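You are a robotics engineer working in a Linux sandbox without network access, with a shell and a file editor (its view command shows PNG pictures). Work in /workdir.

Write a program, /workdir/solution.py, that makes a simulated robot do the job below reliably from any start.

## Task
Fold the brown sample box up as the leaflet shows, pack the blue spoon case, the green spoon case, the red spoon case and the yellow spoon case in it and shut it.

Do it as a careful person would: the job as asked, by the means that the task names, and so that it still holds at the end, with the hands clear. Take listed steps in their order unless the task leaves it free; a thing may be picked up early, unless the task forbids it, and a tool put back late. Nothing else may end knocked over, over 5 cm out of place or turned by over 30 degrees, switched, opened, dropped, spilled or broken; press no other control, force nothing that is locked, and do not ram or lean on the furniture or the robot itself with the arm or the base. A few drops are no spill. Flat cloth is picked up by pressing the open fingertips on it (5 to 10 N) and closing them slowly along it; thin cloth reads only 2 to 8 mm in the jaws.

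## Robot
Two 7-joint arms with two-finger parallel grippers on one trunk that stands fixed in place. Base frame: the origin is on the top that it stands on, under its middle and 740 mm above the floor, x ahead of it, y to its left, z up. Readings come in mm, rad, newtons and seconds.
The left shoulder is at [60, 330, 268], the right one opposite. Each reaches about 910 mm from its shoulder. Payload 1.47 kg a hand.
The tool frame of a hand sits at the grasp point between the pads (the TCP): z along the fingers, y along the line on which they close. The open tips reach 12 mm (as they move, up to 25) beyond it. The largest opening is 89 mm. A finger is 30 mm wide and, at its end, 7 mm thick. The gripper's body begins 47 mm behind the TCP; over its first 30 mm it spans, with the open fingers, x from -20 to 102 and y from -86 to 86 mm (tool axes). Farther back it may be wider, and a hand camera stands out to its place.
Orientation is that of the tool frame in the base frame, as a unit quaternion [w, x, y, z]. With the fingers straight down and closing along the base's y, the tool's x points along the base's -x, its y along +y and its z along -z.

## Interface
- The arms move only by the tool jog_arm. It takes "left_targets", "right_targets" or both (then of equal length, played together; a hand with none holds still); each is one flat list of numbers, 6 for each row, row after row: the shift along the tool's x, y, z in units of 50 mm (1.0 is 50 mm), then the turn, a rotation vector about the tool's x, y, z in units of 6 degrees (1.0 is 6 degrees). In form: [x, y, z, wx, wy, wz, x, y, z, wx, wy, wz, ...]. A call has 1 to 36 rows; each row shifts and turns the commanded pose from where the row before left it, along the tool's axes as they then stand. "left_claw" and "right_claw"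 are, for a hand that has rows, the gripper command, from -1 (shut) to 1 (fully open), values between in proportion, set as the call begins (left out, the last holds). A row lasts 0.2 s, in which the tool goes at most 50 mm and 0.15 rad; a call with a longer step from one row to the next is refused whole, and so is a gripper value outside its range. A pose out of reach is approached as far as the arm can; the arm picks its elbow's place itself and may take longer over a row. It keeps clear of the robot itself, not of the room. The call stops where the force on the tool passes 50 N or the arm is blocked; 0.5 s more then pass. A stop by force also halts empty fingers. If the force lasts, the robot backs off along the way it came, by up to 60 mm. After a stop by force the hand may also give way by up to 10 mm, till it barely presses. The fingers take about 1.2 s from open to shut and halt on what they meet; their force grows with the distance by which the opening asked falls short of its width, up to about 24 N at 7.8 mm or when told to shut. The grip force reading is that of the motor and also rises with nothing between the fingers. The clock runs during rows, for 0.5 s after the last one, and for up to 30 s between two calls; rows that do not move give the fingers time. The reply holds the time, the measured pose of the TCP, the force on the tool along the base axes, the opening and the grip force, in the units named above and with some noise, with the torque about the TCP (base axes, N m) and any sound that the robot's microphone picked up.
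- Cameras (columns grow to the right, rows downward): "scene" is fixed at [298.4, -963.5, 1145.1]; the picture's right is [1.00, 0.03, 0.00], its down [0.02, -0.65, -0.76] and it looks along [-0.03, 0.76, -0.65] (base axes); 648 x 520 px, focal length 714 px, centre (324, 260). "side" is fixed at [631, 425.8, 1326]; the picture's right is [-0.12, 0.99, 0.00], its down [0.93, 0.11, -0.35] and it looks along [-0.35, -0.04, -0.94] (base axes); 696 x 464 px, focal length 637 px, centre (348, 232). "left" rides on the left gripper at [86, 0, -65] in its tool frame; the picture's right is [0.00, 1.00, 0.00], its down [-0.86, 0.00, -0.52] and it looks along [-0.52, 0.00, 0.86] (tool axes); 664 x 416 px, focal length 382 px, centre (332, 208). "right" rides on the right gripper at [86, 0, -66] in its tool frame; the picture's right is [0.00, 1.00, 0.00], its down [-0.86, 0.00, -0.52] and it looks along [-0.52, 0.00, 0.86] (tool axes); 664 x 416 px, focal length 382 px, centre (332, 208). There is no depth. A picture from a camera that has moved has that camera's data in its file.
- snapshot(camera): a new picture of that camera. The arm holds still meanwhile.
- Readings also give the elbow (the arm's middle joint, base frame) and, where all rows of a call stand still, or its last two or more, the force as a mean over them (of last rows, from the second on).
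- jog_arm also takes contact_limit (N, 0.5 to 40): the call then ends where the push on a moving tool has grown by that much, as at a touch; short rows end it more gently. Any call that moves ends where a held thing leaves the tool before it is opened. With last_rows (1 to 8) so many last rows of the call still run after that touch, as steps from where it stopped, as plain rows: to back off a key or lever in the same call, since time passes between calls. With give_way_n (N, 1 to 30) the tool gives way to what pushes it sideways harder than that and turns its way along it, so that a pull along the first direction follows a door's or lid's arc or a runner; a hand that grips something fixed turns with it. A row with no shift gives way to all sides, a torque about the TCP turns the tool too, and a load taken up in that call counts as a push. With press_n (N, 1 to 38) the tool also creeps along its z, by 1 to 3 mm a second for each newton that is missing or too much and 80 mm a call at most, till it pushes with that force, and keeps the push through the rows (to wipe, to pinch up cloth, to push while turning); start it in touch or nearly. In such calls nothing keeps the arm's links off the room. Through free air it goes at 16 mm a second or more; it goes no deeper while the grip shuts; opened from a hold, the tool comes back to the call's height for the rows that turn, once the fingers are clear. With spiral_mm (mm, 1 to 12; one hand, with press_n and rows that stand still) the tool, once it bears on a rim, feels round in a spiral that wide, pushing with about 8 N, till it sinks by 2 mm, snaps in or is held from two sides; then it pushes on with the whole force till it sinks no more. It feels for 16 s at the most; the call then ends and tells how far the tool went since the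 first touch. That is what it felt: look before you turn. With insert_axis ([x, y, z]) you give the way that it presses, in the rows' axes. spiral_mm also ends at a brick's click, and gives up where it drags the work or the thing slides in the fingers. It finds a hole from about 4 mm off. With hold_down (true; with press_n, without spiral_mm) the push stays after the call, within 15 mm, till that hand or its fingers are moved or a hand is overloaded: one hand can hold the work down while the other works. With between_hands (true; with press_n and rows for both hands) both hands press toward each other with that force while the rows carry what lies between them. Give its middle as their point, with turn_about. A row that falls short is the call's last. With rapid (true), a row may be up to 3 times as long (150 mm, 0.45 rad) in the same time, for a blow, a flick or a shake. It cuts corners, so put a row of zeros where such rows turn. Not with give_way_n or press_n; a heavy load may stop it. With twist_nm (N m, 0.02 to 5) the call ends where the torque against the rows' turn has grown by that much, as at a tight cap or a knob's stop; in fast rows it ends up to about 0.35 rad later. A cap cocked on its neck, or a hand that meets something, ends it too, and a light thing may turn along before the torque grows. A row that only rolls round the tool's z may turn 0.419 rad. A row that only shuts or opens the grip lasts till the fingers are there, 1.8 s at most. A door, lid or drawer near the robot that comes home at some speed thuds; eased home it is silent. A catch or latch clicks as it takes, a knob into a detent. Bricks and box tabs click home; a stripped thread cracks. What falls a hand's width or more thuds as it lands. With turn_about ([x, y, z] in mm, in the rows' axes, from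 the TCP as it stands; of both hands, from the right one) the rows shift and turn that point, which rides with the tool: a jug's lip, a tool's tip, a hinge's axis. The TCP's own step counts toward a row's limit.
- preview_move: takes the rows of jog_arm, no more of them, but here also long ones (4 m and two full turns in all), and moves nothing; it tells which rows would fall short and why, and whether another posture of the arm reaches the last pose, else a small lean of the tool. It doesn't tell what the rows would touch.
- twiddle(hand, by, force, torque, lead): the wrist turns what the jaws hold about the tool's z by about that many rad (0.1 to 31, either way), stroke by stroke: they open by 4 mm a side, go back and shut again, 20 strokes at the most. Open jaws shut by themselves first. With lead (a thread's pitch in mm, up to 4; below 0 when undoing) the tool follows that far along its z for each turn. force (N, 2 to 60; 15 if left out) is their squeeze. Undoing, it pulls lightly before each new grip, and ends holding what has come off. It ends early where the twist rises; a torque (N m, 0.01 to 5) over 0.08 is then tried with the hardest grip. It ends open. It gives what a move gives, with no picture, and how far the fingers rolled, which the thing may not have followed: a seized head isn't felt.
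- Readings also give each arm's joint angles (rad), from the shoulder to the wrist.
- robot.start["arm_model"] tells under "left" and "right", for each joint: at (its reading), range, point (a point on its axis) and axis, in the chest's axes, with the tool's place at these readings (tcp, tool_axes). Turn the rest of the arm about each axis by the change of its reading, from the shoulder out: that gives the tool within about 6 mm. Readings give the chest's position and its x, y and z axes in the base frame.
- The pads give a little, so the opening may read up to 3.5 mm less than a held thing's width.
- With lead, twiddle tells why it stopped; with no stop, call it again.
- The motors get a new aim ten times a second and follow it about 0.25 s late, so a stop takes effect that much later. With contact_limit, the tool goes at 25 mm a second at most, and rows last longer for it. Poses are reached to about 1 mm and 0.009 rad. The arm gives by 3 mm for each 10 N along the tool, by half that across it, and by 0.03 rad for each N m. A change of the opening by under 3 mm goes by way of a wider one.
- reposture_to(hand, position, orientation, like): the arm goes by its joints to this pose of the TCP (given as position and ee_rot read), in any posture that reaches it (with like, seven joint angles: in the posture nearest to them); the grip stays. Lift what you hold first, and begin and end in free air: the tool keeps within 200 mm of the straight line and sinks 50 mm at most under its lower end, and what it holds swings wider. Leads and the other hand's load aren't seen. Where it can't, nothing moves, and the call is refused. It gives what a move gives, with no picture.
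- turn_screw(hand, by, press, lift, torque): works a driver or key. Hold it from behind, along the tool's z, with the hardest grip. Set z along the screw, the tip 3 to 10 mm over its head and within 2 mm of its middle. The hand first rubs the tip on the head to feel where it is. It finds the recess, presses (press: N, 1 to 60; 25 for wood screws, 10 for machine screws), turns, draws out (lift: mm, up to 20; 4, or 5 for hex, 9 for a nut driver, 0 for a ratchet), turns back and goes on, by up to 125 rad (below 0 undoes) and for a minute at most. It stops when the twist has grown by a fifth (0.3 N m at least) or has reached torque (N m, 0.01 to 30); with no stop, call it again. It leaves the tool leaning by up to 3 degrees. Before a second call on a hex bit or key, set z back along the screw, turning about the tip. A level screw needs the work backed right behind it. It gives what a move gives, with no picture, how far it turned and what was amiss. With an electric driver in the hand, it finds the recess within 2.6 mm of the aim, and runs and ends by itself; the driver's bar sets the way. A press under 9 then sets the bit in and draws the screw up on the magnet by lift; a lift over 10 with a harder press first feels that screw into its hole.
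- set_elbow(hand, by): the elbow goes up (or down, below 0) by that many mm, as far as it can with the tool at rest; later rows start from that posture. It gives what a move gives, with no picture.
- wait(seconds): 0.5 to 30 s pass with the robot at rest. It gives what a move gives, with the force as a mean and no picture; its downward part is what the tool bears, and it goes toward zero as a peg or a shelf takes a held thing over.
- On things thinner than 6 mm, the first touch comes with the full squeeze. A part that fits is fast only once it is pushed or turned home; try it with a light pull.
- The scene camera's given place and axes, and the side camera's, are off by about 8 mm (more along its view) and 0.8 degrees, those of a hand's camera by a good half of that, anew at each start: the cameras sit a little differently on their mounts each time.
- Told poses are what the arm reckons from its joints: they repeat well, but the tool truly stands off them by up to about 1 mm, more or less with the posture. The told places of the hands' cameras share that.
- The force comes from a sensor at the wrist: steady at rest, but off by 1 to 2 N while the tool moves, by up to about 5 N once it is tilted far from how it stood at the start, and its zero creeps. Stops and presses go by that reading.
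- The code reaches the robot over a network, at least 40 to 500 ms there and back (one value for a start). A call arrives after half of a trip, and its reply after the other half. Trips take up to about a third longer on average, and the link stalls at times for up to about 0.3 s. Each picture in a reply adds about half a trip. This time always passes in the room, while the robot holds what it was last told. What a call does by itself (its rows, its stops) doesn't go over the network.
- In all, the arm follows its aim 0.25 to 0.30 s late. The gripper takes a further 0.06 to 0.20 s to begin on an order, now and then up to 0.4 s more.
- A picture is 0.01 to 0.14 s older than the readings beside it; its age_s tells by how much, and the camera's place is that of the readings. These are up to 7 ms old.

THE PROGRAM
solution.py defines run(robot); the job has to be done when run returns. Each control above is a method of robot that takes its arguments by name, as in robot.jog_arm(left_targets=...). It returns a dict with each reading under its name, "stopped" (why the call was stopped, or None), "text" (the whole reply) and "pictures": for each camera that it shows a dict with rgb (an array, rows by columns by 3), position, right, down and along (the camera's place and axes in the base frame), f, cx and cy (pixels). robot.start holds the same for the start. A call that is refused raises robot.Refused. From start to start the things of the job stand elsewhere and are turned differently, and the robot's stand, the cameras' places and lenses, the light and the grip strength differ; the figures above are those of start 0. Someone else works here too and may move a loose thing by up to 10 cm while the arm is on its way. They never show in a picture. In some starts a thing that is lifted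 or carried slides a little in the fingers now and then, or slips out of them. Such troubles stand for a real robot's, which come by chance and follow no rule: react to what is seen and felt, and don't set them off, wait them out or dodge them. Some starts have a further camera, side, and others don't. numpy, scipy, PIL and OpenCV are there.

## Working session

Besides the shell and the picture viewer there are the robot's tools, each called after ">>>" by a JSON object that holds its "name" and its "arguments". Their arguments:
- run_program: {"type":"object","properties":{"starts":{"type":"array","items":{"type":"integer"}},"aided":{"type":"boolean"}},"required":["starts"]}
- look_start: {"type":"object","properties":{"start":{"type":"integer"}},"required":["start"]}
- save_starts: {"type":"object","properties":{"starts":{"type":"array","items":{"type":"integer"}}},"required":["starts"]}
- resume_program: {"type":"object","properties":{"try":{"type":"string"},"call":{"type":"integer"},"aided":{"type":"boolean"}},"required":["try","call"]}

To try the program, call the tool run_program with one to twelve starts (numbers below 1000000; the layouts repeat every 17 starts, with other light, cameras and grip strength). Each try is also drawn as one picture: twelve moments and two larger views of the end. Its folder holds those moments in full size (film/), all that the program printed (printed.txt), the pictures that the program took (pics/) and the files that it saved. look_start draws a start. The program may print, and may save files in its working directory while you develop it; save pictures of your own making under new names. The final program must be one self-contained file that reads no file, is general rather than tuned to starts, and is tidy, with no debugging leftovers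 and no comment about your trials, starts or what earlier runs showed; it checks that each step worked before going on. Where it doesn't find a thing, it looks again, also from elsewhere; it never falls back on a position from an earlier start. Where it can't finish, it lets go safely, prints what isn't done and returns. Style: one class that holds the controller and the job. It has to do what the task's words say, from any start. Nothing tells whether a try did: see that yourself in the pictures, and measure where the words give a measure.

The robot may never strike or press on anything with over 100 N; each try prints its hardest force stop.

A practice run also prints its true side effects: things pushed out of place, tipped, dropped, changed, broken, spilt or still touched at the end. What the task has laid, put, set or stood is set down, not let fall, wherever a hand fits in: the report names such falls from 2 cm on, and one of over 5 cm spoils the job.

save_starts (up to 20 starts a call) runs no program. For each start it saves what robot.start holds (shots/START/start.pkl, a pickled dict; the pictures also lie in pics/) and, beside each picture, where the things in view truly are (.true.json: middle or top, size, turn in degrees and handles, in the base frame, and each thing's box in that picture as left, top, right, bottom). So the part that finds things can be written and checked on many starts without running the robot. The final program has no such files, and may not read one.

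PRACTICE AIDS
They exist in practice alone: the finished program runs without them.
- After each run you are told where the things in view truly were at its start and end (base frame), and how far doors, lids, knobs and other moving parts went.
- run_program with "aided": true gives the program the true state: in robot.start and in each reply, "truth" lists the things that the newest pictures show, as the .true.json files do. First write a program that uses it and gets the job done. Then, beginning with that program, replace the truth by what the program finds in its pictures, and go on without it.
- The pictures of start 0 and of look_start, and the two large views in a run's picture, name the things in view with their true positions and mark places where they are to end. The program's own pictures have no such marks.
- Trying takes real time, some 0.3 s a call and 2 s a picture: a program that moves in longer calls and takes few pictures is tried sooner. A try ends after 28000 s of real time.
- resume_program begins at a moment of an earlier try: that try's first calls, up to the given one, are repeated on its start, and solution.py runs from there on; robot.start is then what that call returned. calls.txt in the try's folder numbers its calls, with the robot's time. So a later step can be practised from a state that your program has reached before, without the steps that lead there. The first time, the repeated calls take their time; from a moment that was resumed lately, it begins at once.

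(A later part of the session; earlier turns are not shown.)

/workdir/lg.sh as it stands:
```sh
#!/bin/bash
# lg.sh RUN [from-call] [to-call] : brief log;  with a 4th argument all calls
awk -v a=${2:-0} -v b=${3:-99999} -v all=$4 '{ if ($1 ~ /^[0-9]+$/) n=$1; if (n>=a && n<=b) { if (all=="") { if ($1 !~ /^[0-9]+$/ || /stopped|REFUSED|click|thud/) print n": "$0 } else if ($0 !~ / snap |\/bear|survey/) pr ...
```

```bash
cd /workdir && for s in 0 2 4; do echo "#### $s"; ./lg.sh 066_start$s | grep -E "STEP|MOVE|TROUBLE|NOWAY|REFUSED|END" | cut -c1-140; done
```

```text
#### 0
19: NOWAY there is no free way for the arms
63: MOVE right [25. -55. 21.9] [0. -1. 0.] [269.5 131.3 12.3] -> [294.5 56.3 12.3] 4 True 1s
63: == STEP left side call 63 try 0 t 68 real 133
63: MOVE right [25. -55. 21.9] [0. -1. 0.] [269.5 131.3 12.3] -> [294.5 56.3 12.3] 4 True 0s
109: == STEP right side call 109 try 0 t 158 real 289
138: == STEP left front ear call 138 try 0 t 203 real 378
155: == STEP left back ear call 155 try 0 t 228 real 430
174: == STEP right front ear call 174 try 0 t 263 real 503
192: == STEP right back ear call 192 try 0 t 290 real 555
192: MOVE right [-32. 94.8 42.3] [1. 0. 0.] [300.2 68.3 8.7] -> [275.2 -6.7 88.7] 9 True 7s
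228: == STEP front wall call 228 try 0 t 361 real 668
271: !! TROUBLE front wall the front wall is 5 mm thick
280: == STEP front wall call 280 try 1 t 450 real 832
339: !! TROUBLE front wall the edge slips off the fingers
347: == STEP front wall call 347 try 2 t 549 real 1028
402: !! TROUBLE front wall the edge slips off the fingers
410: == STEP front wall call 410 try 3 t 642 real 1216
464: !! TROUBLE front wall the edge slips off the fingers
472: == STEP front wall call 472 try 4 t 734 real 1390
472: MOVE right [-32. 97.4 42.3] [1. 0. 0.] [283.4 -37.5 95.4] -> [308.4 -137.5 -84.6] 19 True 3s
551: !! TROUBLE front wall the edge slips off the fingers
559: == STEP front wall call 559 try 5 t 870 real 1624
624: == STEP left wing call 624 try 0 t 972 real 1782
657: == STEP right wing call 657 try 0 t 1024 real 1873
657: MOVE right [63.5 32. 50.3] [0. 1. 0.] [317.8 -140.1 -84.7] -> [317.8 134.9 85.3] 18 True 3s
710: == STEP flap call 710 try 0 t 1115 real 1995
740: == STEP blue call 740 try 0 t 1161 real 2069
754: == STEP green call 754 try 0 t 1185 real 2098
769: == STEP red call 769 try 0 t 1213 real 2136
784: == STEP yellow call 784 try 0 t 1240 real 2168
799: == STEP back wall call 799 try 0 t 1266 real 2198
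830: == STEP lid call 830 try 0 t 1326 real 2303
867: END t 1396 real 2392
#### 2
76: MOVE right [-165. 0. 21.9] [0. -1. 0.] [251.7 -396.3 245.] -> [126.7 -171.3 245.] 10 True 0s
76: == STEP right side call 76 try 0 t 101 real 178
76: MOVE right [-165. 0. 21.9] [0. -1. 0.] [251.7 -396.3 245.] -> [126.7 -171.3 245.] 10 True 0s
92: MOVE right [-165. 0. 21.9] [0. -1. 0.] [233.3 -359.1 245.7] -> [133.3 -134.1 245.7] 10 True 0s
110: MOVE right [-165. 0. 21.9] [0. 1. 0.] [161.8 -248.1 249.7] -> [161.8 -98.1 249.7] 7 True 0s
164: == STEP left side call 164 try 0 t 272 real 473
164: MOVE left [-32. 96.8 42.3] [1. 0. 0.] [154.2 -133.3 251.6] -> [329.2 -283.3 401.6] 16 True 6s
164: NOWAY there is no free way for the arms
164: MOVE right [-32. 96.8 42.3] [1. 0. 0.] [154.2 -133.3 251.6] -> [254.2 -258.3 361.6] 12 False 4s
179: MOVE right [32. 96.9 42.3] [1. 0. 0.] [254. -254.1 361.3] -> [329. -279.1 411.3] 6 True 5s
235: !! TROUBLE left side stopped in row 11 (right hand): the force on the tool passed its limit at 50 N (the readings are from after the st
243: == STEP left side call 243 try 1 t 412 real 697
265: == STEP left front ear call 265 try 0 t 447 real 758
285: == STEP left back ear call 285 try 0 t 478 real 816
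306: == STEP right front ear call 306 try 0 t 516 real 886
324: == STEP right back ear call 324 try 0 t 544 real 936
324: MOVE left [32. 98.8 42.3] [1. 0. 0.] [292.7 -273.7 415.2] -> [317.7 -223.7 335.2] 10 True 4s
357: == STEP front wall call 357 try 0 t 610 real 1058
421: == STEP left wing call 421 try 0 t 717 real 1270
421: MOVE right [63.5 -32. 50.3] [0. -1. 0.] [322.1 -221.5 333.8] -> [222.1 -171.5 503.8] 19 True 3s
477: == STEP right wing call 477 try 0 t 815 real 1426
508: == STEP flap call 508 try 0 t 863 real 1514
542: == STEP blue call 542 try 0 t 920 real 1599
557: == STEP green call 557 try 0 t 948 real 1633
572: == STEP red call 572 try 0 t 976 real 1668
572: MOVE right [63.5 -32. 50.3] [0. -1. 0.] [226.8 -169. 503.1] -> [326.8 -269. 433.1] 8 True 3s
604: == STEP yellow call 604 try 0 t 1036 real 1746
604: MOVE right [63.5 32. 50.3] [0. -1. 0.] [326.9 -267.8 433.1] -> [351.9 -292.8 423.1] 2 True 4s
632: == STEP back wall call 632 try 0 t 1089 real 1824
636: !! TROUBLE back wall stopped (left hand): the force on the tool passed its limit at 50 N (the readings are from after the stop)
640: == STEP back wall call 640 try 1 t 1100 real 1840
670: == STEP lid call 670 try 0 t 1159 real 1931
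707: END t 1233 real 2034
#### 4
71: MOVE right [25. 55. 21.9] [0. -1. 0.] [152.9 76.2 19.2] -> [227.9 -198.8 19.2] 12 True 0s
71: == STEP left side call 71 try 0 t 89 real 165
71: MOVE right [25. 55. 21.9] [0. -1. 0.] [152.9 76.2 19.2] -> [227.9 -198.8 19.2] 12 True 0s
93: MOVE right [25. -55. 21.9] [0. -1. 0.] [181.3 -50.7 11.7] -> [256.3 -175.7 11.7] 6 True 0s
111: MOVE right [25. -55. 21.9] [0. -1. 0.] [236.5 -135.2 8.3] -> [261.5 39.8 8.3] 9 True 0s
124: MOVE right [25. -55. 21.9] [0. -1. 0.] [231. -123. 8.6] -> [256. 52. 8.6] 9 True 0s
143: MOVE right [25. 55. 21.9] [0. -1. 0.] [215.6 3.1 14.8] -> [240.6 -196.9 14.8] 9 True 0s
163: MOVE right [25. -55. 21.9] [0. -1. 0.] [224.9 -121.5 7.3] -> [249.9 53.5 7.3] 8 True 0s
177: MOVE right [25. 55. 21.9] [0. -1. 0.] [225.1 -116.9 7.5] -> [250.1 -166.9 7.5] 3 True 0s
224: == STEP right side call 224 try 0 t 362 real 642
251: == STEP left front ear call 251 try 0 t 406 real 724
271: == STEP left back ear call 271 try 0 t 436 real 779
271: MOVE right [32. 94.4 42.3] [1. 0. 0.] [250.4 -158.2 5.4] -> [250.4 -8.2 85.4] 10 True 6s
308: == STEP right front ear call 308 try 0 t 507 real 910
327: == STEP right back ear call 327 try 0 t 535 real 964
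350: == STEP front wall call 350 try 0 t 578 real 1048
411: == STEP left wing call 411 try 0 t 675 real 1252
411: MOVE left [63.5 32. 50.3] [0. -1. 0.] [250.2 -9.5 88.3] -> [150.2 -9.5 -151.7] 25 False 3s
434: MOVE left [63.5 32. 50.3] [0. 1. 0.] [149.7 -11. -151.7] -> [149.7 -36. -181.7] 4 False 3s
448: !! TROUBLE left wing there is no place for the box where the left wing can be reached
452: == STEP left wing call 452 try 1 t 756 real 1387
452: !! TROUBLE left wing there is no place for the box where the left wing can be reached
456: == STEP left wing call 456 try 2 t 761 real 1397
456: MOVE left [63.5 32. 50.3] [0. 1. 0.] [149.2 -34.7 -181.8] -> [224.2 -109.7 -101.8] 9 True 3s
504: == STEP right wing call 504 try 0 t 841 real 1544
504: MOVE left [63.5 32. 50.3] [0. -1. 0.] [226.8 -108.5 -101.9] -> [226.8 -58.5 -71.9] 4 True 3s
548: !! TROUBLE right wing the right wing stands at only 21 degrees
552: == STEP right wing call 552 try 1 t 924 real 1665
580: == STEP flap call 580 try 0 t 966 real 1726
580: MOVE right [63.5 32. 50.3] [0. 1. 0.] [225.1 -60.6 -71.4] -> [225.1 -35.6 108.6] 21 True 3s
629: == STEP blue call 629 try 0 t 1054 real 1873
643: == STEP green call 643 try 0 t 1082 real 1911
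653: !! TROUBLE green stopped (left hand): the held thing left the tool
657: == STEP green call 657 try 1 t 1103 real 1934
676: == STEP red call 676 try 0 t 1138 real 1976
680: !! TROUBLE red the red case is not where it was
684: == STEP red call 684 try 1 t 1149 real 1990
690: !! TROUBLE red the red case is not where it was
694: == STEP red call 694 try 2 t 1162 real 2006
702: !! TROUBLE red the left hand stayed 12 mm short of its aim
706: END t 1184 real 2033
```

View /workdir/runs/066_start0/film.png

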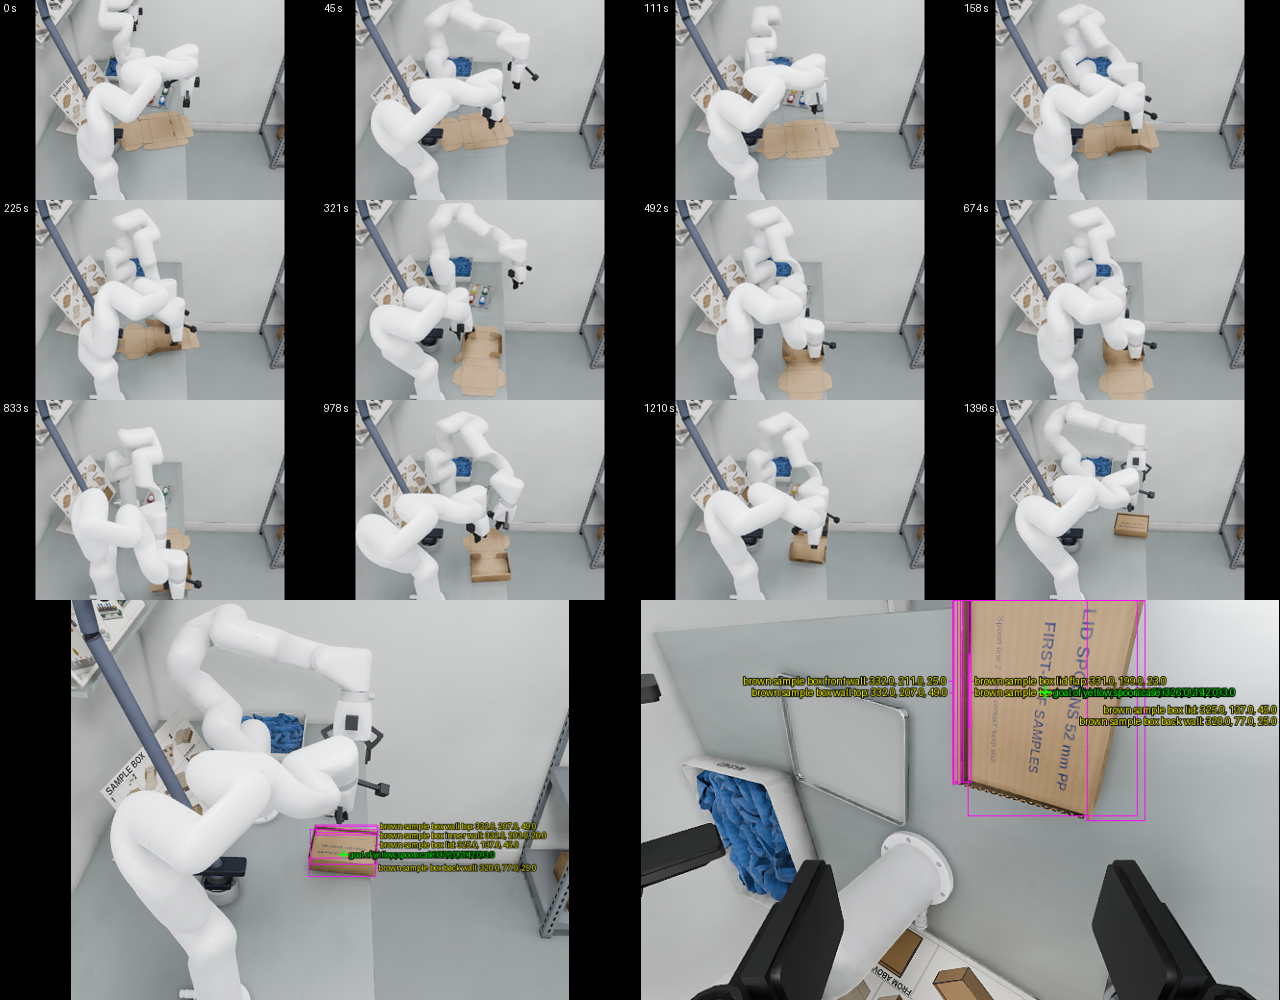

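```bash
cd /workdir && sed -i 's# snap |\\/bear|survey# snap |survey#' lg.sh && ./lg.sh 066_start0 830 867 1 | cut -c1-150; for s in 8 12 13; do echo "#### $s"; ./lg.sh 066_start$s | grep -E "STEP|MOVE|TROUBLE|NOWAY|REFUSED|END" | cut -c1-130; done
```

```text
 FIT 0.80 [326.3 143.4 84.4] LS=90 LFE=90 LBE=90 RS=90 RFE=90 RBE=90 FW=90 WT=90 IW=90 LW=88 RW=83 FL=77 BW=31 LID=9
 TRU ERR [1.6 -1.1 -0.6] tilt 0 LS=89 LBE=90 BW=38 LFE=90 LW=82 FW=89 LID=1 WT=87 RS=89 RBE=90 FL=73 RW=83 RFE=90 IW=92
== STEP lid call 830 try 0 t 1326 real 2303
831 1328s jog shut_lid/begin/grip L [62.8 0.3 270.] F[-0.1 -0. 0.] g0.0 R [-253.8 -0.6 148.6] F[0. -0.1 -0.1] g0.0 
832 1330s rep shut_lid/begin/travel R [-276.1 -0.2 125.] F[-0. 0.4 0.2] g0.0 
833 1331s rep shut_lid/begin/travel L [101.1 -0.4 124.3] F[0.2 -1.2 0.3] g0.0 
834 1333s jog begin/confirm/overlook L [100.6 0.5 269.3] F[0.3 -0.6 0.3] g0.0 
 FIT 0.75 [325.9 143.4 84.5] LS=90 LFE=90 LBE=90 RS=90 RFE=90 RBE=90 FW=90 WT=90 IW=90 LW=86 RW=85 FL=77 BW=38 LID=1
 TRU ERR [1.4 -0.8 -0.5] tilt 0 LS=89 LBE=90 BW=38 LFE=90 LW=82 FW=89 LID=1 WT=87 RS=89 RBE=90 FL=73 RW=83 RFE=90 IW=92
837 1336s jog shut_lid/grip L [100.7 -0.3 269.2] F[0.2 -0.5 -0.2] g80.5 R [-275.8 -0.2 125.2] F[0.1 0.6 0.2] g84.5 
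838 1338s jog shut_lid/descend L [101.2 -0.1 124.7] F[0.4 -1. 0.4] g80.5 
839 1342s jog shut_lid/descend L [100.6 -0.3 41.9] F[-0.2 0.4 0.] g80.5 
840 1343s jog shut_lid L [88.8 0.4 42.] F[-0. 0.5 0.2] g80.5 
841 1344s jog shut_lid/descend R [-276.2 0.5 125.] F[0.1 0. 0.1] g84.5 
842 1348s jog shut_lid/descend R [-277. -0.6 42.2] F[0.1 0.3 0.1] g84.5 
843 1355s jog shut_lid R [-73.2 0.1 94.9] F[-1.8 -0.6 1.4] g84.8 
844 1358s jog shut_lid R [-40.5 -0.1 70.7] F[-1.6 0.1 1.3] g85.1 
845 1361s jog shut_lid L [94.8 0.4 101.1] F[-0.1 0.4 0.] g80.5 
846 1364s jog shut_lid L [71.9 -0.2 76.5] F[1.9 -0. 0.2] g80.5 
847 1366s jog shut_lid R [-40.1 -0.3 61.7] F[-1.2 0.6 3.8] g85.1 
848 1368s jog shut_lid L [109.7 -0.5 93.3] F[-0.1 0.5 -0.2] g80.5 
849 1370s jog shut_lid R [-39.9 -0.1 55.5] F[1. 0.4 2.7] g85.1 
850 1371s jog shut_lid R [-40.4 -0.4 49.8] F[-0.3 0.1 2.1] g84.8 
851 1373s jog shut_lid R [-39.9 -0.4 46.3] F[0.3 -0.3 2.2] g84.8 
852 1374s jog shut_lid R [-40.1 0.4 43.2] F[0.7 -0.6 1.7] g84.8 
853 1375s jog shut_lid/bear R [-39.7 0.1 40.4] F[-0.2 -0. 2.2] g84.8 
854 1376s jog shut_lid/bear R [-39.5 -0.2 38.6] F[0.2 0.7 3.7] g85.1 
855 1378s jog shut_lid/bear R [-39.5 0.2 36.1] F[0.4 1.4 4.8] g85.5 
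856 1379s jog shut_lid/bear R [-39.9 -0.1 34.5] F[-2. 1.5 8.7] g86.5 
857 1380s jog shut_lid/bear R [-39.9 -0.2 34.1] F[-3.3 2. 10.6] g86.8 
858 1381s jog shut_lid/bear R [-39.5 -0.2 33.7] F[-3.9 2.6 12.1] g87.5 
859 1387s wai shut_lid r F[-3.1 1.9 11.6] 
860 1389s jog shut_lid R [-43. 0.4 40.5] F[0.1 0.1 -0.1] g84.5 
861 1391s jog shut_lid R [-62.5 0.7 80.2] F[0. -0.2 -0.3] g84.5 
862 1392s jog shut_lid/settle/let_go L [112.7 -0.6 103.3] F[-0.4 0.3 0.1] g80.5 R [-67.8 0.5 88.7] F[-0.5 -0. -0.1] g84.5 
863 1393s jog settle/let_go/rise L [113.1 0.2 124.2] F[-0.1 0.4 0.] g80.5 R [-68.1 0.9 124.2] F[0.2 0. -0.4] g84.5 
864 1394s jog shut_lid/settle/overlook L [113.1 0.8 269.5] F[-0.8 0. 0.4] g80.5 
865 1396s jog shut_lid/settle/overlook R [-68.5 1.4 270.6] F[0.1 0.4 0.3] g84.5 
 FIT 0.87 [328.5 144.9 84.5] LS=90 LFE=90 LBE=90 RS=90 RFE=90 RBE=90 FW=90 WT=90 IW=90 LW=90 RW=90 FL=90 BW=89 LID=91
 TRU ERR [1.2 -2.4 -0.5] tilt 0 LS=89 LBE=89 BW=88 LFE=90 LW=82 FW=89 LID=96 WT=87 RS=89 RBE=89 FL=84 RW=83 RFE=90 IW=92
END t 1396 real 2392
#### 8
34: NOWAY there is no free way for the arms
76: MOVE left [-165. 0. 21.9] [0. 1. 0.] [64.7 -162.2 184.1] -> [239.7 312.8 184.1] 21 True 0s
76: == STEP right side call 76 try 0 t 108 real 180
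76: MOVE left [-165. 0. 21.9] [0. 1. 0.] [64.7 -162.2 184.1] -> [239.7 312.8 184.1] 21 True 0s
98: !! TROUBLE right side there is no place for the box where the right side can be reached
102: == STEP flap call 102 try 0 t 153 real 260
135: == STEP left side call 135 try 0 t 209 real 363
135: MOVE left [-243.7 32. 42.3] [0. 1. 0.] [32.4 -65.6 193.] -> [282.4 259.4 183.] 17 True 4s
190: == STEP right side call 190 try 1 t 307 real 544
220: == STEP left front ear call 220 try 0 t 359 real 624
220: MOVE right [-32. 95.8 42.3] [1. 0. 0.] [290.1 261. 183.] -> [365.1 261. 163.] 5 True 5s
255: == STEP left back ear call 255 try 0 t 420 real 727
277: == STEP right front ear call 277 try 0 t 462 real 802
295: == STEP right back ear call 295 try 0 t 491 real 854
295: MOVE right [-32. 95.9 42.3] [1. 0. 0.] [363.1 258.1 163.6] -> [338.1 233.1 103.6] 7 True 12s
328: == STEP front wall call 328 try 0 t 563 real 987
391: == STEP left wing call 391 try 0 t 669 real 1198
391: MOVE left [63.5 -32. 50.3] [0. -1. 0.] [337.1 235.1 102.5] -> [312.1 310.1 112.5] 4 True 5s
437: == STEP right wing call 437 try 0 t 749 real 1337
468: == STEP blue call 468 try 0 t 802 real 1425
485: == STEP green call 485 try 0 t 837 real 1478
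503: == STEP red call 503 try 0 t 873 real 1533
521: == STEP yellow call 521 try 0 t 909 real 1583
521: MOVE left [63.5 -32. 50.3] [0. -1. 0.] [317.4 316.7 111.3] -> [242.4 -33.3 91.3] 21 False 4s
547: MOVE right [63.5 32. 50.3] [0. -1. 0.] [242.5 -31.6 91.2] -> [192.5 -31.6 111.2] 4 True 3s
576: == STEP back wall call 576 try 0 t 1014 real 1718
607: == STEP lid call 607 try 0 t 1076 real 1841
607: MOVE left [63.5 -32. 50.3] [0. -1. 0.] [191.7 -26.1 111.9] -> [416.7 248.9 31.9] 17 True 3s
666: END t 1193 real 1993
#### 12
15: 15 REFUSED it found no way there; nothing moved
15: NOWAY the left arm was refused its way: it found no way there; nothing moved
32: NOWAY there is no free way for the arms
66: == STEP flap call 66 try 0 t 90 real 159
112: == STEP left side call 112 try 0 t 173 real 309
112: MOVE left [-242.6 32. 42.3] [0. 1. 0.] [161.9 141.6 170.3] -> [286.9 191.6 280.3] 12 True 4s
164: == STEP right side call 164 try 0 t 266 real 500
164: MOVE left [-242.6 32. 42.3] [0. 1. 0.] [288.1 196.4 279.] -> [263.1 171.4 269.] 2 True 3s
210: == STEP left front ear call 210 try 0 t 347 real 630
210: MOVE right [-32. 97.5 42.3] [1. 0. 0.] [260.5 176. 268.2] -> [285.5 201. 288.2] 4 True 4s
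242: == STEP left back ear call 242 try 0 t 407 real 729
242: !! TROUBLE left back ear there is no place for the box where the left back ear can be reached
246: == STEP left back ear call 246 try 1 t 414 real 744
246: !! TROUBLE left back ear there is no place for the box where the left back ear can be reached
250: == STEP left back ear call 250 try 2 t 421 real 756
250: !! TROUBLE left back ear there is no place for the box where the left back ear can be reached
254: == STEP left back ear call 254 try 3 t 427 real 769
254: !! TROUBLE left back ear there is no place for the box where the left back ear can be reached
258: == STEP left back ear call 258 try 4 t 434 real 782
258: !! TROUBLE left back ear there is no place for the box where the left back ear can be reached
262: == STEP left back ear call 262 try 5 t 440 real 795
262: !! TROUBLE left back ear there is no place for the box where the left back ear can be reached
266: == STEP left back ear call 266 try 6 t 446 real 807
266: !! TROUBLE left back ear there is no place for the box where the left back ear can be reached
270: == STEP left back ear call 270 try 7 t 452 real 820
270: !! TROUBLE left back ear there is no place for the box where the left back ear can be reached
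270: END t 452 real 823
#### 13
74: MOVE right [25. 55. 21.9] [0. -1. 0.] [200. 124.2 17.8] -> [175. -175.8 17.8] 13 False 0s
74: == STEP left side call 74 try 0 t 94 real 177
74: MOVE right [25. 55. 21.9] [0. -1. 0.] [200. 124.2 17.8] -> [175. -175.8 17.8] 13 False 0s
93: MOVE left [25. 55. 21.9] [0. -1. 0.] [173.4 6.1 11.6] -> [248.4 -318.9 11.6] 14 True 0s
113: MOVE left [25. 55. 21.9] [0. -1. 0.] [178. -124.4 5.3] -> [253. -349.4 5.3] 10 True 0s
128: MOVE right [25. 55. 21.9] [0. -1. 0.] [178.8 -160.5 3.6] -> [253.8 64.5 3.6] 12 True 0s
144: MOVE right [25. 55. 21.9] [0. -1. 0.] [175.9 -153.1 3.9] -> [250.9 71.9 3.9] 12 True 0s
158: MOVE right [25. 55. 21.9] [0. -1. 0.] [177.2 -134.1 4.7] -> [252.2 65.9 4.7] 11 True 0s
180: MOVE left [25. 55. 21.9] [0. -1. 0.] [173.7 0.8 12.] -> [248.7 -324.2 12.] 14 True 0s
197: MOVE left [25. 55. 21.9] [0. -1. 0.] [156.2 -30.4 11.7] -> [256.2 -280.4 11.7] 12 True 1s
213: MOVE right [25. -55. 21.9] [0. -1. 0.] [156.9 -88.1 8.3] -> [256.9 61.9 8.3] 9 True 0s
233: MOVE left [25. 55. 21.9] [0. -1. 0.] [188.6 32.7 15.7] -> [238.6 -317.3 15.7] 15 True 0s
249: MOVE left [25. 55. 21.9] [0. -1. 0.] [176.2 8.4 15.5] -> [251.2 -266.6 15.5] 13 True 0s
263: MOVE left [25. 55. 21.9] [0. -1. 0.] [175.1 2.8 15.6] -> [250.1 -272.2 15.6] 13 True 0s
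277: MOVE left [25. 55. 21.9] [0. -1. 0.] [169.3 -10. 15.1] -> [244.3 -310. 15.1] 13 True 0s
292: MOVE right [25. -55. 21.9] [0. -1. 0.] [160.2 -29.3 14.8] -> [235.2 95.7 14.8] 6 True 0s
307: !! TROUBLE left side there is no place for the box where the left side can be reached
311: MOVE left [25. 55. 21.9] [0. -1. 0.] [159.6 -15.6 15.6] -> [234.6 -315.6 15.6] 13 True 0s
311: == STEP right side call 311 try 0 t 521 real 857
311: MOVE left [25. 55. 21.9] [0. -1. 0.] [159.6 -15.6 15.6] -> [234.6 -315.6 15.6] 13 True 0s
336: MOVE left [25. 55. 21.9] [0. -1. 0.] [175.1 -145.9 9.2] -> [250.1 -345.9 9.2] 9 True 0s
358: MOVE left [25. 55. 21.9] [1. 0. 0.] [208.9 -276.7 1.2] -> [258.9 98.3 1.2] 17 True 0s
379: MOVE left [25. 55. 21.9] [0. -1. 0.] [175.6 -176.8 8.4] -> [250.6 -351.8 8.4] 8 True 0s
402: MOVE left [25. 55. 21.9] [0. 1. 0.] [216.3 -306.6 0.1] -> [266.3 118.4 0.1] 19 True 0s
423: MOVE right [25. 55. 21.9] [0. -1. 0.] [193.4 -176.5 11.] -> [218.4 -76.5 11.] 5 True 0s
438: MOVE left [25. 55. 21.9] [0. -1. 0.] [201.6 -161.4 10.6] -> [251.6 -336.4 10.6] 8 True 0s
455: MOVE left [25. 55. 21.9] [0. -1. 0.] [199.5 -167.2 10.7] -> [249.5 -342.2 10.7] 8 True 0s
470: MOVE left [25. 55. 21.9] [0. -1. 0.] [190.8 -183.7 10.7] -> [240.8 -333.7 10.7] 7 True 0s
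492: MOVE left [25. 55. 21.9] [0. -1. 0.] [226. -315.7 2.9] -> [251. -365.7 2.9] 3 True 0s
538: == STEP left side call 538 try 1 t 910 real 1538
565: !! TROUBLE left side stopped in row 11 (right hand): the force on the tool passed its limit at 50 N (the readings are from af
573: == STEP left side call 573 try 2 t 963 real 1623
608: == STEP left front ear call 608 try 0 t 1021 real 1709
630: == STEP left back ear call 630 try 0 t 1052 real 1757
630: MOVE left [32. 97.6 42.3] [1. 0. 0.] [242.5 -346.4 3.8] -> [242.5 -46.4 73.8] 14 True 4s
667: == STEP right front ear call 667 try 0 t 1125 real 1878
685: == STEP right back ear call 685 try 0 t 1155 real 1919
704: == STEP front wall call 704 try 0 t 1191 real 1964
704: MOVE right [32. -97.5 42.3] [1. 0. 0.] [239.7 -46.3 73.5] -> [164.7 103.7 43.5] 7 True 3s
788: == STEP left wing call 788 try 0 t 1333 real 2175
788: MOVE right [63.5 32. 50.3] [0. -1. 0.] [172.2 95.1 42.7] -> [197.2 45.1 72.7] 4 True 4s
840: == STEP right wing call 840 try 0 t 1423 real 2300
840: MOVE right [63.5 -32. 50.3] [0. -1. 0.] [197.3 46.9 72.3] -> [197.3 121.9 102.3] 4 True 4s
884: == STEP flap call 884 try 0 t 1502 real 2404
884: MOVE right [63.5 -32. 50.3] [0. 1. 0.] [203.1 123.5 101.3] -> [228.1 -51.5 -98.7] 21 True 4s
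933: == STEP blue call 933 try 0 t 1592 real 2547
948: == STEP green call 948 try 0 t 1620 real 2586
963: == STEP red call 963 try 0 t 1647 real 2630
978: == STEP yellow call 978 try 0 t 1675 real 2677
993: == STEP back wall call 993 try 0 t 1702 real 2722
1024: == STEP lid call 1024 try 0 t 1761 real 2854
1024: MOVE right [63.5 32. 50.3] [0. 1. 0.] [228. -60.3 -98.5] -> [253. -360.3 -98.5] 13 True 4s
1060: !! TROUBLE lid the lid jams at 80 degrees
1072: == STEP lid call 1072 try 1 t 1854 real 3030
1072: MOVE right [63.5 32. 50.3] [0. 1. 0.] [239.6 -425.6 -99.7] -> [264.6 -350.6 -99.7] 4 True 4s
1105: !! TROUBLE lid the lid jams at 80 degrees
1113: == STEP lid call 1113 try 2 t 1939 real 3180
1113: MOVE right [63.5 32. 50.3] [0. -1. 0.] [248.5 -424.5 -101.] -> [248.5 -374.5 -101.] 3 True 4s
1148: !! TROUBLE lid the lid jams at 80 degrees
1156: == STEP lid call 1156 try 3 t 2026 real 3325
1156: MOVE right [63.5 32. 50.3] [0. -1. 0.] [233.9 -448.4 -100.1] -> [258.9 -373.4 -100.1] 4 True 4s
1191: !! TROUBLE lid the lid jams at 80 degrees
1199: == STEP lid call 1199 try 4 t 2112 real 3465
1199: MOVE right [63.5 32. 50.3] [0. -1. 0.] [246.7 -448.4 -98.7] -> [246.7 -373.4 -98.7] 4 True 4s
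1234: !! TROUBLE lid the lid jams at 80 degrees
1242: == STEP lid call 1242 try 5 t 2199 real 3603
1242: MOVE right [63.5 32. 50.3] [0. 1. 0.] [233. -453.9 -100.6] -> [258. -353.9 -100.6] 5 True 6s
1289: !! TROUBLE lid the left hand finds nothing to press on
1297: == STEP lid call 1297 try 6 t 2302 real 3783
1297: MOVE right [63.5 32. 50.3] [0. 1. 0.] [234.9 -461.6 -101.7] -> [259.9 -361.6 -101.7] 5 True 5s
1333: !! TROUBLE lid the lid jams at 80 degrees
1341: == STEP lid call 1341 try 7 t 2390 real 3929
1341: MOVE right [63.5 32. 50.3] [0. 1. 0.] [244.1 -428.3 -101.8] -> [269.1 -353.3 -101.8] 4 True 4s
1377: !! TROUBLE lid the lid jams at 80 degrees
1381: END t 2474 real 4061
```

```bash
cd /workdir && ./lg.sh 066_start13 74 200 1 | grep -v -E "grip|let_go|overlook|travel|TRU|rise" | cut -c1-170 | head -120
```

```text
 FIT 0.91 [200. 124.2 17.8] 
 CASE blue [217.8 490.2 93.] 0.76 true ([218.0, 490.0, 14.0], -87.0, 0)
 CASE green [217.5 391.9 87.] 0.72 true ([217.0, 392.0, 14.0], -92.0, 0)
 CASE red [294.8 489.3 87.] 0.78 true ([292.0, 490.0, 14.0], -94.0, 0)
 CASE yellow [292. 392.5 90.] 0.74 true ([291.0, 392.0, 14.0], -88.0, 0)
 MOVE right [25. 55. 21.9] [0. -1. 0.] [200. 124.2 17.8] -> [175. -175.8 17.8] 13 False 0s
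== STEP left side call 74 try 0 t 94 real 177
 MOVE right [25. 55. 21.9] [0. -1. 0.] [200. 124.2 17.8] -> [175. -175.8 17.8] 13 False 0s
 FIT 0.98 [199.8 124. 17.9] 
78 114s jog drag/press/descend R [25.1 55.3 125.] F[0.1 -0.3 -0.4] g69.9 
79 118s jog drag/press/descend R [25. 54.8 29.] F[-0.2 0.1 0.] g70.3 
80 120s jog move_box/drag/press R [25.3 55. 23.1] F[-0.3 -0.1 0.3] g69.9 
81 121s jog drag/press/bear R [25.4 55.2 21.7] F[-0.1 0.1 1.9] g70.3 
82 123s jog drag/press/bear R [25.7 55.2 21.4] F[-1.4 -2.1 6.5] g70.8 
83 124s jog drag/press/bear R [25.7 55.2 21.3] F[-0.7 -1.9 8.2] g71.2 
84 126s jog move_box/drag R [10.3 11.4 21.1] F[0.6 3.2 7.3] g71.2 
85 127s jog move_box/drag/bear R [25.7 58.9 21.] F[-0.1 2.3 8.4] g71.2 
86 130s jog move_box/drag R [-11.7 18.1 20.9] F[2. 2.4 7.9] g71.2 
87 131s jog move_box/drag/bear R [27.1 58. 20.7] F[1.7 0.3 10.7] g71.6 
88 134s jog move_box/drag R [-11.7 20.3 20.5] F[1.3 3.5 9.8] g71.6 
 FIT 0.84 [173.4 6.1 11.6] 
 MOVE left [25. 55. 21.9] [0. -1. 0.] [173.4 6.1 11.6] -> [248.4 -318.9 11.6] 14 True 0s
 FIT 0.99 [173.7 8.8 11.6] 
99 152s jog drag/press/descend L [25.1 55.3 124.9] F[0. -0.3 -0.1] g69.9 
100 157s jog drag/press/descend L [24.7 55.2 29.] F[-0.3 0.1 0.3] g69.9 
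101 159s jog move_box/drag/press L [24.8 55.1 22.9] F[-0. 0.3 0.2] g69.9 
102 160s jog drag/press/bear L [24.9 54.8 21.6] F[-0.2 1.5 3.1] g70.3 
103 161s jog drag/press/bear L [25. 54.7 21.2] F[-0.7 3.4 8.7] g71.2 
104 164s jog move_box/drag L [-10.1 8.9 20.3] F[0.8 3.4 8.2] g71.6 
105 167s jog move_box/drag L [21. 5.3 19.5] F[-0.5 3.1 6.8] g71.6 
106 168s jog move_box/drag/bear L [25. 54.2 19.5] F[-0.7 2.2 7.1] g71.6 
107 169s jog move_box/drag/bear L [24.7 54.1 19.3] F[0.3 2.7 8.9] g72.0 
108 171s jog move_box/drag L [33.4 2.2 18.3] F[-0.2 3.6 8.8] g72.0 
 FIT 0.84 [178. -124.4 5.3] 
 MOVE left [25. 55. 21.9] [0. -1. 0.] [178. -124.4 5.3] -> [253. -349.4 5.3] 10 True 0s
 FIT 0.99 [179. -122.7 5.4] 
118 186s jog drag/press/descend L [25.5 55.2 125.] F[-0.2 -0.1 0.3] g69.5 
119 190s jog drag/press/descend L [25.1 54.9 28.6] F[0.2 -0.1 0.] g69.5 
120 192s jog move_box/drag/press L [25.1 54.7 23.] F[-0.1 -0.1 -0.2] g69.5 
121 193s jog drag/press/bear L [25.4 54.7 21.9] F[0.1 0.1 2.6] g69.9 
122 194s jog drag/press/bear L [25.5 54.7 21.5] F[-0.4 2.8 7.8] g70.3 
123 195s jog drag/press/bear L [25.5 54.6 21.2] F[-0.8 4. 10.2] g70.8 
124 198s jog move_box/drag L [20.2 15.1 20.7] F[-0.6 -0.1 4.6] g70.3 stopped in row 4 (left hand): the force on the tool changed by as much as was asked; the commanded po
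 FIT 0.86 [178.8 -160.5 3.6] 
 MOVE right [25. 55. 21.9] [0. -1. 0.] [178.8 -160.5 3.6] -> [253.8 64.5 3.6] 12 True 0s
 FIT 0.97 [179.1 -161.5 3.7] 
134 216s jog drag/press/descend R [25.1 55.1 125.2] F[-0.2 0.1 0.2] g69.5 
135 220s jog drag/press/descend R [24.4 55.2 29.4] F[0.2 -0.2 0.] g69.5 
136 222s jog move_box/drag/press R [25.1 55.8 23.4] F[-0.2 -0.1 -0.2] g69.5 
137 224s jog drag/press/bear R [24.9 55.7 21.9] F[-0.3 -0.3 2.6] g69.5 
138 225s jog drag/press/bear R [25.2 55.6 21.5] F[-0.2 -2. 8.] g70.3 
139 226s jog drag/press/bear R [25.4 55.6 21.2] F[-0.7 -3. 10.9] g71.2 
140 227s jog move_box/drag R [21.6 63.3 21.8] F[0.6 -0.3 2.6] g69.5 stopped in row 2 (right hand): the force on the tool changed by as much as was asked; the commanded po
 FIT 0.85 [175.9 -153.1 3.9] 
 MOVE right [25. 55. 21.9] [0. -1. 0.] [175.9 -153.1 3.9] -> [250.9 71.9 3.9] 12 True 0s
 FIT 1.00 [176.7 -152.5 4.] 
149 240s jog drag/press/descend R [24.8 55.4 124.8] F[-0.1 -0.4 -0.1] g69.5 
150 245s jog drag/press/descend R [24.5 55.3 28.9] F[0. 0.4 0.1] g69.5 
151 247s jog move_box/drag/press R [24.8 55.4 22.8] F[0. 0.4 -0.1] g69.5 
152 248s jog drag/press/bear R [24.7 55.3 21.8] F[-0.3 -0.5 2.8] g69.9 
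153 249s jog drag/press/bear R [25.2 55.4 21.4] F[-1.2 -2.8 8.7] g70.8 
154 251s jog move_box/drag R [26.5 75.9 21.6] F[0.3 2.3 3.8] g69.9 stopped in row 3 (right hand): the force on the tool changed by as much as was asked; the commanded pos
 FIT 0.84 [177.2 -134.1 4.7] 
 MOVE right [25. 55. 21.9] [0. -1. 0.] [177.2 -134.1 4.7] -> [252.2 65.9 4.7] 11 True 0s
 FIT 1.00 [177.3 -133.8 4.8] 
163 264s jog drag/press/descend R [25. 55.3 125.] F[0.3 0.4 0.1] g69.3 
164 269s jog drag/press/descend R [24.4 54.9 29.1] F[-0.1 0. -0.3] g69.3 
165 271s jog move_box/drag/press R [24.3 55.2 23.5] F[-0.2 -0.4 0.2] g69.3 
166 272s jog drag/press/bear R [24.6 55.2 21.8] F[-0.4 -1.2 3.2] g69.5 
167 273s jog drag/press/bear R [24.8 55.3 21.4] F[-1. -3. 8.9] g70.3 
168 276s jog move_box/drag R [4.1 106.1 20.5] F[0.2 -3.1 6.9] g70.8 
169 277s jog move_box/drag/bear R [24.9 54.7 20.2] F[0.1 -3.4 9.3] g71.2 
170 280s jog move_box/drag R [29.1 105.6 19.] F[-0. -2.6 7.1] g71.2 
171 281s jog move_box/drag/bear R [24.9 55.8 19.1] F[-0.1 -2.7 6.9] g71.2 
172 282s jog move_box/drag/bear R [24.7 55.9 18.8] F[0.2 -3.1 8.7] g71.6 
173 284s jog move_box/drag R [34.7 104.5 17.1] F[-0.9 -3.2 6.8] g72.0 
174 285s jog move_box/drag/bear R [24.4 55.4 16.9] F[-0.6 -3.2 7.4] g72.0 
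175 286s jog move_box/drag/bear R [24.4 55.4 16.6] F[-1. -4.4 9.8] g72.9 
 FIT 0.85 [173.7 0.8 12.] 
 MOVE left [25. 55. 21.9] [0. -1. 0.] [173.7 0.8 12.] -> [248.7 -324.2 12.] 14 True 0s
 FIT 0.99 [174.4 3. 12.1] 
186 306s jog drag/press/descend L [25.3 55. 125.4] F[0.3 -0.3 -0.4] g70.3 
187 310s jog drag/press/descend L [25.2 54.8 29.] F[-0.1 0.1 0.] g70.3 
188 312s jog move_box/drag/press L [24.8 54.9 23.] F[-0.2 0.1 0.2] g70.3 
189 313s jog drag/press/bear L [25.2 54.7 21.5] F[-0.2 1.1 3.3] g70.3 
190 315s jog drag/press/bear L [25.2 53.4 22.] F[-0.1 0.3 6.3] g67.6 
191 316s jog drag/press/bear L [25.5 53.4 20.5] F[-0.9 0.7 7.4] g71.6 
192 317s jog drag/press/bear L [25.1 53.4 20.3] F[0.5 0.9 9.5] g72.0 
193 320s jog move_box/drag L [-2.3 24.3 20.8] F[0.1 -1.1 3.5] g69.9 stopped in row 5 (left hand): the force on the tool changed by as much as was asked; the commanded pos
 FIT 0.81 [156.2 -30.4 11.7] 
 MOVE left [25. 55. 21.9] [0. -1. 0.] [156.2 -30.4 11.7] -> [256.2 -280.4 11.7] 12 True 1s
 FIT 0.99 [156.5 -29.5 11.7] 
```

```bash
cd /workdir && for s in 0 2 4 8 13; do echo "#### $s"; ./lg.sh 066_start$s 60 540 1 | grep -E "MOVE|move_box/drag [LR]|STEP .*call [0-9]* try" | grep -B1 -A0 -E "move_box/drag" | grep -v '^--' | sed 's/jog move_box.drag//; s/ (\(left\|right\) hand).*//; s/ MOVE//' | cut -c1-110 | awk '{printf "%s%s", ($1 ~ /^[0-9]/ ? " | " : "\n"), $0}' | sed -E 's/[0-9]+s //g; s/ g[0-9.]+//g; s/ +/ /g'; echo; done
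```

```text
#### 0

 right [25. -55. 21.9] [0. -1. 0.] [269.5 131.3 12.3] -> [294.5 56.3 12.3] 4 True | 73 R [22. -101.8 21.3] F[0.6 1.5 3.7] | 75 R [38.1 -79.6 20.1] F[-2.1 3.5 10.] 
#### 2

 right [-165. 0. 21.9] [0. -1. 0.] [251.7 -396.3 245.] -> [126.7 -171.3 245.] 10 True | 86 R [-191. -26.2 21.8] F[0.6 -0.3 2.9] stopped in row 5 | 87 L [-542.7 -80.6 249.9] F[-0.6 0.1 -0.3] R [-201.1 -40.9 21.3] F[1.8 3.8 9.9] | 88 R [-166.3 0.7 21.8] F[0.2 -0.8 3.4] stopped in row 1
 right [-165. 0. 21.9] [0. -1. 0.] [233.3 -359.1 245.7] -> [133.3 -134.1 245.7] 10 True | 103 R [-189.4 -64.9 19.4] F[1. 3.6 8.6] | 104 R [-199.4 -42.7 19.7] F[2.7 2.7 9.] | 105 R [-202.6 -37.1 19.9] F[2.3 3.1 9.8] 
 right [-165. 0. 21.9] [0. 1. 0.] [161.8 -248.1 249.7] -> [161.8 -98.1 249.7] 7 True | 122 R [-203.6 -33.8 20.9] F[2.8 3.8 10.8] | 123 R [-196.1 -17.6 22.] F[-0.3 0.8 3.3] stopped in row 4 | 124 L [-497.1 67.1 250.1] F[0. -0.1 -0.1] R [-208.9 -21.9 20.7] F[3.7 2.9 11.8] | 125 R [-219.7 5. 20.5] F[4.9 -1.9 14.] 
#### 4

 right [25. 55. 21.9] [0. -1. 0.] [152.9 76.2 19.2] -> [227.9 -198.8 19.2] 12 True | 83 R [28.3 48.2 21.7] F[0. -0.9 0.5] stopped in row 2 | 84 L [218.6 118. 250.5] F[0.6 -0.3 -0.1] R [32.5 2.2 21.1] F[0.1 2.7 6.5] | 86 R [10.7 11.7 20.3] F[0.8 3. 7.9] | 88 R [10.9 10.9 19.] F[0.8 3.4 8.1] 
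 right [25. -55. 21.9] [0. -1. 0.] [181.3 -50.7 11.7] -> [256.3 -175.7 11.7] 6 True | 104 R [26.9 -62.3 21.7] F[0.1 -0.6 1.5] stopped in row 2 | 105 R [39.6 -108.4 20.4] F[-1.6 3.8 9.7] | 106 R [35.4 -76.1 20.6] F[0.2 -0.2 2.5] stopped in row 4 | 107 R [44.7 -104.5 22.1] F[-0.3 -1.4 3.9] stopped in row 3
 right [25. -55. 21.9] [0. -1. 0.] [236.5 -135.2 8.3] -> [261.5 39.8 8.3] 9 True | 121 R [17.7 -40.7 21.2] F[0.4 -0.9 2.6] stopped in row 3
 right [25. -55. 21.9] [0. -1. 0.] [231. -123. 8.6] -> [256. 52. 8.6] 9 True | 134 R [15. -35. 21.1] F[0.2 0.2 0.5] stopped in row 3 | 135 L [145.6 365.3 250.5] F[-0.1 -0.2 -0.1] R [9. -1.7 21.] F[0.1 -2.9 7.2] | 137 R [28.4 -34.4 21.1] F[-0.4 0.5 1.7] stopped in row 3 | 138 L [163. 312. 250.5] F[0.3 -0.3 -0.2] R [33.2 -5.7 20.6] F[-0.9 -3.4 10.6] | 139 R [36.6 -10.3 20.5] F[0.4 1.5 4.5] stopped in row 4
 right [25. 55. 21.9] [0. -1. 0.] [215.6 3.1 14.8] -> [240.6 -196.9 14.8] 9 True | 154 R [13.6 8.6 21.4] F[0.5 3.3 6.5] | 156 R [14.3 10. 20.4] F[0.3 4. 8.5] | 157 R [14. 9.1 20.1] F[0.8 3.4 7.1] 
 right [25. -55. 21.9] [0. -1. 0.] [224.9 -121.5 7.3] -> [249.9 53.5 7.3] 8 True | 174 R [26.4 -51.5 21.6] F[0.1 0.8 3.2] stopped in row 1
 right [25. 55. 21.9] [0. -1. 0.] [225.1 -116.9 7.5] -> [250.1 -166.9 7.5] 3 True | 188 R [29. 36.2 21.9] F[0.7 -1. 2.2] stopped in row 3 | 189 L [143.7 360.9 250.5] F[0.2 -0.8 -0.1] R [43.7 5.7 20.6] F[-1.9 4. 10.2] 
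#### 8

 left [-165. 0. 21.9] [0. 1. 0.] [64.7 -162.2 184.1] -> [239.7 312.8 184.1] 21 True | 89 L [-153.1 -18.4 21.2] F[0. 0.3 2.] stopped in row 4 | 90 L [-145.8 -50.2 21.2] F[-2. -0.3 8.8] R [-251.5 186.4 249.7] F[0.3 -0.2 0.6] | 91 L [-163.5 -46.5 20.7] F[-0.6 3.4 8.1] | 92 L [-151.1 -47.7 20.] F[-0.5 3.3 7.4] 
#### 13

 right [25. 55. 21.9] [0. -1. 0.] [200. 124.2 17.8] -> [175. -175.8 17.8] 13 False | 84 R [10.3 11.4 21.1] F[0.6 3.2 7.3] | 86 R [-11.7 18.1 20.9] F[2. 2.4 7.9] | 88 R [-11.7 20.3 20.5] F[1.3 3.5 9.8] 
 left [25. 55. 21.9] [0. -1. 0.] [173.4 6.1 11.6] -> [248.4 -318.9 11.6] 14 True | 104 L [-10.1 8.9 20.3] F[0.8 3.4 8.2] | 105 L [21. 5.3 19.5] F[-0.5 3.1 6.8] | 108 L [33.4 2.2 18.3] F[-0.2 3.6 8.8] 
 left [25. 55. 21.9] [0. -1. 0.] [178. -124.4 5.3] -> [253. -349.4 5.3] 10 True | 124 L [20.2 15.1 20.7] F[-0.6 -0.1 4.6] stopped in row 4
 right [25. 55. 21.9] [0. -1. 0.] [178.8 -160.5 3.6] -> [253.8 64.5 3.6] 12 True | 140 R [21.6 63.3 21.8] F[0.6 -0.3 2.6] stopped in row 2
 right [25. 55. 21.9] [0. -1. 0.] [175.9 -153.1 3.9] -> [250.9 71.9 3.9] 12 True | 154 R [26.5 75.9 21.6] F[0.3 2.3 3.8] stopped in row 3
 right [25. 55. 21.9] [0. -1. 0.] [177.2 -134.1 4.7] -> [252.2 65.9 4.7] 11 True | 168 R [4.1 106.1 20.5] F[0.2 -3.1 6.9] | 170 R [29.1 105.6 19.] F[-0. -2.6 7.1] | 173 R [34.7 104.5 17.1] F[-0.9 -3.2 6.8] 
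 left [25. 55. 21.9] [0. -1. 0.] [173.7 0.8 12.] -> [248.7 -324.2 12.] 14 True | 193 L [-2.3 24.3 20.8] F[0.1 -1.1 3.5] stopped in row 5
 left [25. 55. 21.9] [0. -1. 0.] [156.2 -30.4 11.7] -> [256.2 -280.4 11.7] 12 True | 207 L [14.2 4.9 20.8] F[0.4 3. 7.1] | 209 L [21.6 40.6 20.6] F[0.1 -1.4 4.3] stopped in row 2
 right [25. -55. 21.9] [0. -1. 0.] [156.9 -88.1 8.3] -> [256.9 61.9 8.3] 9 True | 224 R [31.7 -4.1 19.3] F[-0.3 -5.9 13.7] | 225 R [50.7 -7.9 19.] F[-2.4 -2. 7.5] | 228 R [62. -16.1 18.2] F[-2.6 -2.9 9.2] 
 left [25. 55. 21.9] [0. -1. 0.] [188.6 32.7 15.7] -> [238.6 -317.3 15.7] 15 True | 245 L [-0.9 30.9 21.3] F[-0.2 -0.6 2.9] stopped in row 4
 left [25. 55. 21.9] [0. -1. 0.] [176.2 8.4 15.5] -> [251.2 -266.6 15.5] 13 True | 259 L [21. 49.3 21.6] F[-0.2 -1.7 4.] stopped in row 2
 left [25. 55. 21.9] [0. -1. 0.] [175.1 2.8 15.6] -> [250.1 -272.2 15.6] 13 True | 273 L [9.1 41.6 21.5] F[-0.8 -1. 3.2] stopped in row 3
 left [25. 55. 21.9] [0. -1. 0.] [169.3 -10. 15.1] -> [244.3 -310. 15.1] 13 True | 288 L [4.5 37.2 21.4] F[0.4 -0.8 2.8] stopped in row 4
 right [25. -55. 21.9] [0. -1. 0.] [160.2 -29.3 14.8] -> [235.2 95.7 14.8] 6 True | 303 R [29.2 -40. 21.3] F[-0.5 1.6 5.2] stopped in row 2
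 left [25. 55. 21.9] [0. -1. 0.] [159.6 -15.6 15.6] -> [234.6 -315.6 15.6] 13 True | 325 L [10.2 4.4 18.5] F[1.6 2.1 6.6] | 327 L [10.9 7.5 17.1] F[1.2 3. 7.1] | 330 L [29.1 1.6 15.3] F[-0.5 2.7 6.5] 
 left [25. 55. 21.9] [0. -1. 0.] [175.1 -145.9 9.2] -> [250.1 -345.9 9.2] 9 True | 347 L [15.9 4.7 19.6] F[0.8 3.6 8.] | 349 L [40.7 1.6 18.9] F[-1.3 2.4 6.9] | 352 L [42. 2.4 16.6] F[0.3 3.5 7.] 
 left [25. 55. 21.9] [1. 0. 0.] [208.9 -276.7 1.2] -> [258.9 98.3 1.2] 17 True | 370 L [-1.5 103.9 21.3] F[1. -2.2 6.5] | 372 L [9.4 100.5 21.] F[1.6 -4.2 6.5] | 374 L [26.9 99.6 20.3] F[0. -4.2 9.8] 
 left [25. 55. 21.9] [0. -1. 0.] [175.6 -176.8 8.4] -> [250.6 -351.8 8.4] 8 True | 391 L [23. 2.5 19.] F[0.1 3.2 7.5] | 393 L [55.1 -0.1 17.6] F[-1.3 2.5 7.2] | 395 L [30.9 3.5 16.5] F[0.2 3.2 7.8] 
 left [25. 55. 21.9] [0. 1. 0.] [216.3 -306.6 0.1] -> [266.3 118.4 0.1] 19 True | 414 L [5.3 103.7 21.6] F[1.6 -2.5 6.5] | 416 L [1.4 100.1 21.2] F[1.1 -3.3 8.2] | 417 L [18.7 100.5 20.7] F[-0.2 -3.1 7.3] 
 right [25. 55. 21.9] [0. -1. 0.] [193.4 -176.5 11.] -> [218.4 -76.5 11.] 5 True | 434 R [43. 71.4 21.5] F[-0.8 1.2 2.7] stopped in row 3
 left [25. 55. 21.9] [0. -1. 0.] [201.6 -161.4 10.6] -> [251.6 -336.4 10.6] 8 True | 451 L [19.5 47.2 21.8] F[-0.1 -0.8 1.8] stopped in row 2
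 left [25. 55. 21.9] [0. -1. 0.] [199.5 -167.2 10.7] -> [249.5 -342.2 10.7] 8 True | 466 L [9.8 39.6 21.8] F[-0.7 -0.7 2.3] stopped in row 3
 left [25. 55. 21.9] [0. -1. 0.] [190.8 -183.7 10.7] -> [240.8 -333.7 10.7] 7 True | 481 L [14.9 4.8 20.] F[0.9 3.2 7.4] | 483 L [39.6 1.2 18.7] F[-0.9 2.8 6.6] | 486 L [41. 0.9 16.8] F[0.2 3.3 7.1] 
 left [25. 55. 21.9] [0. -1. 0.] [226. -315.7 2.9] -> [251. -365.7 2.9] 3 True | 504 L [46.6 3.4 20.6] F[-1.4 3. 8.7] 
```

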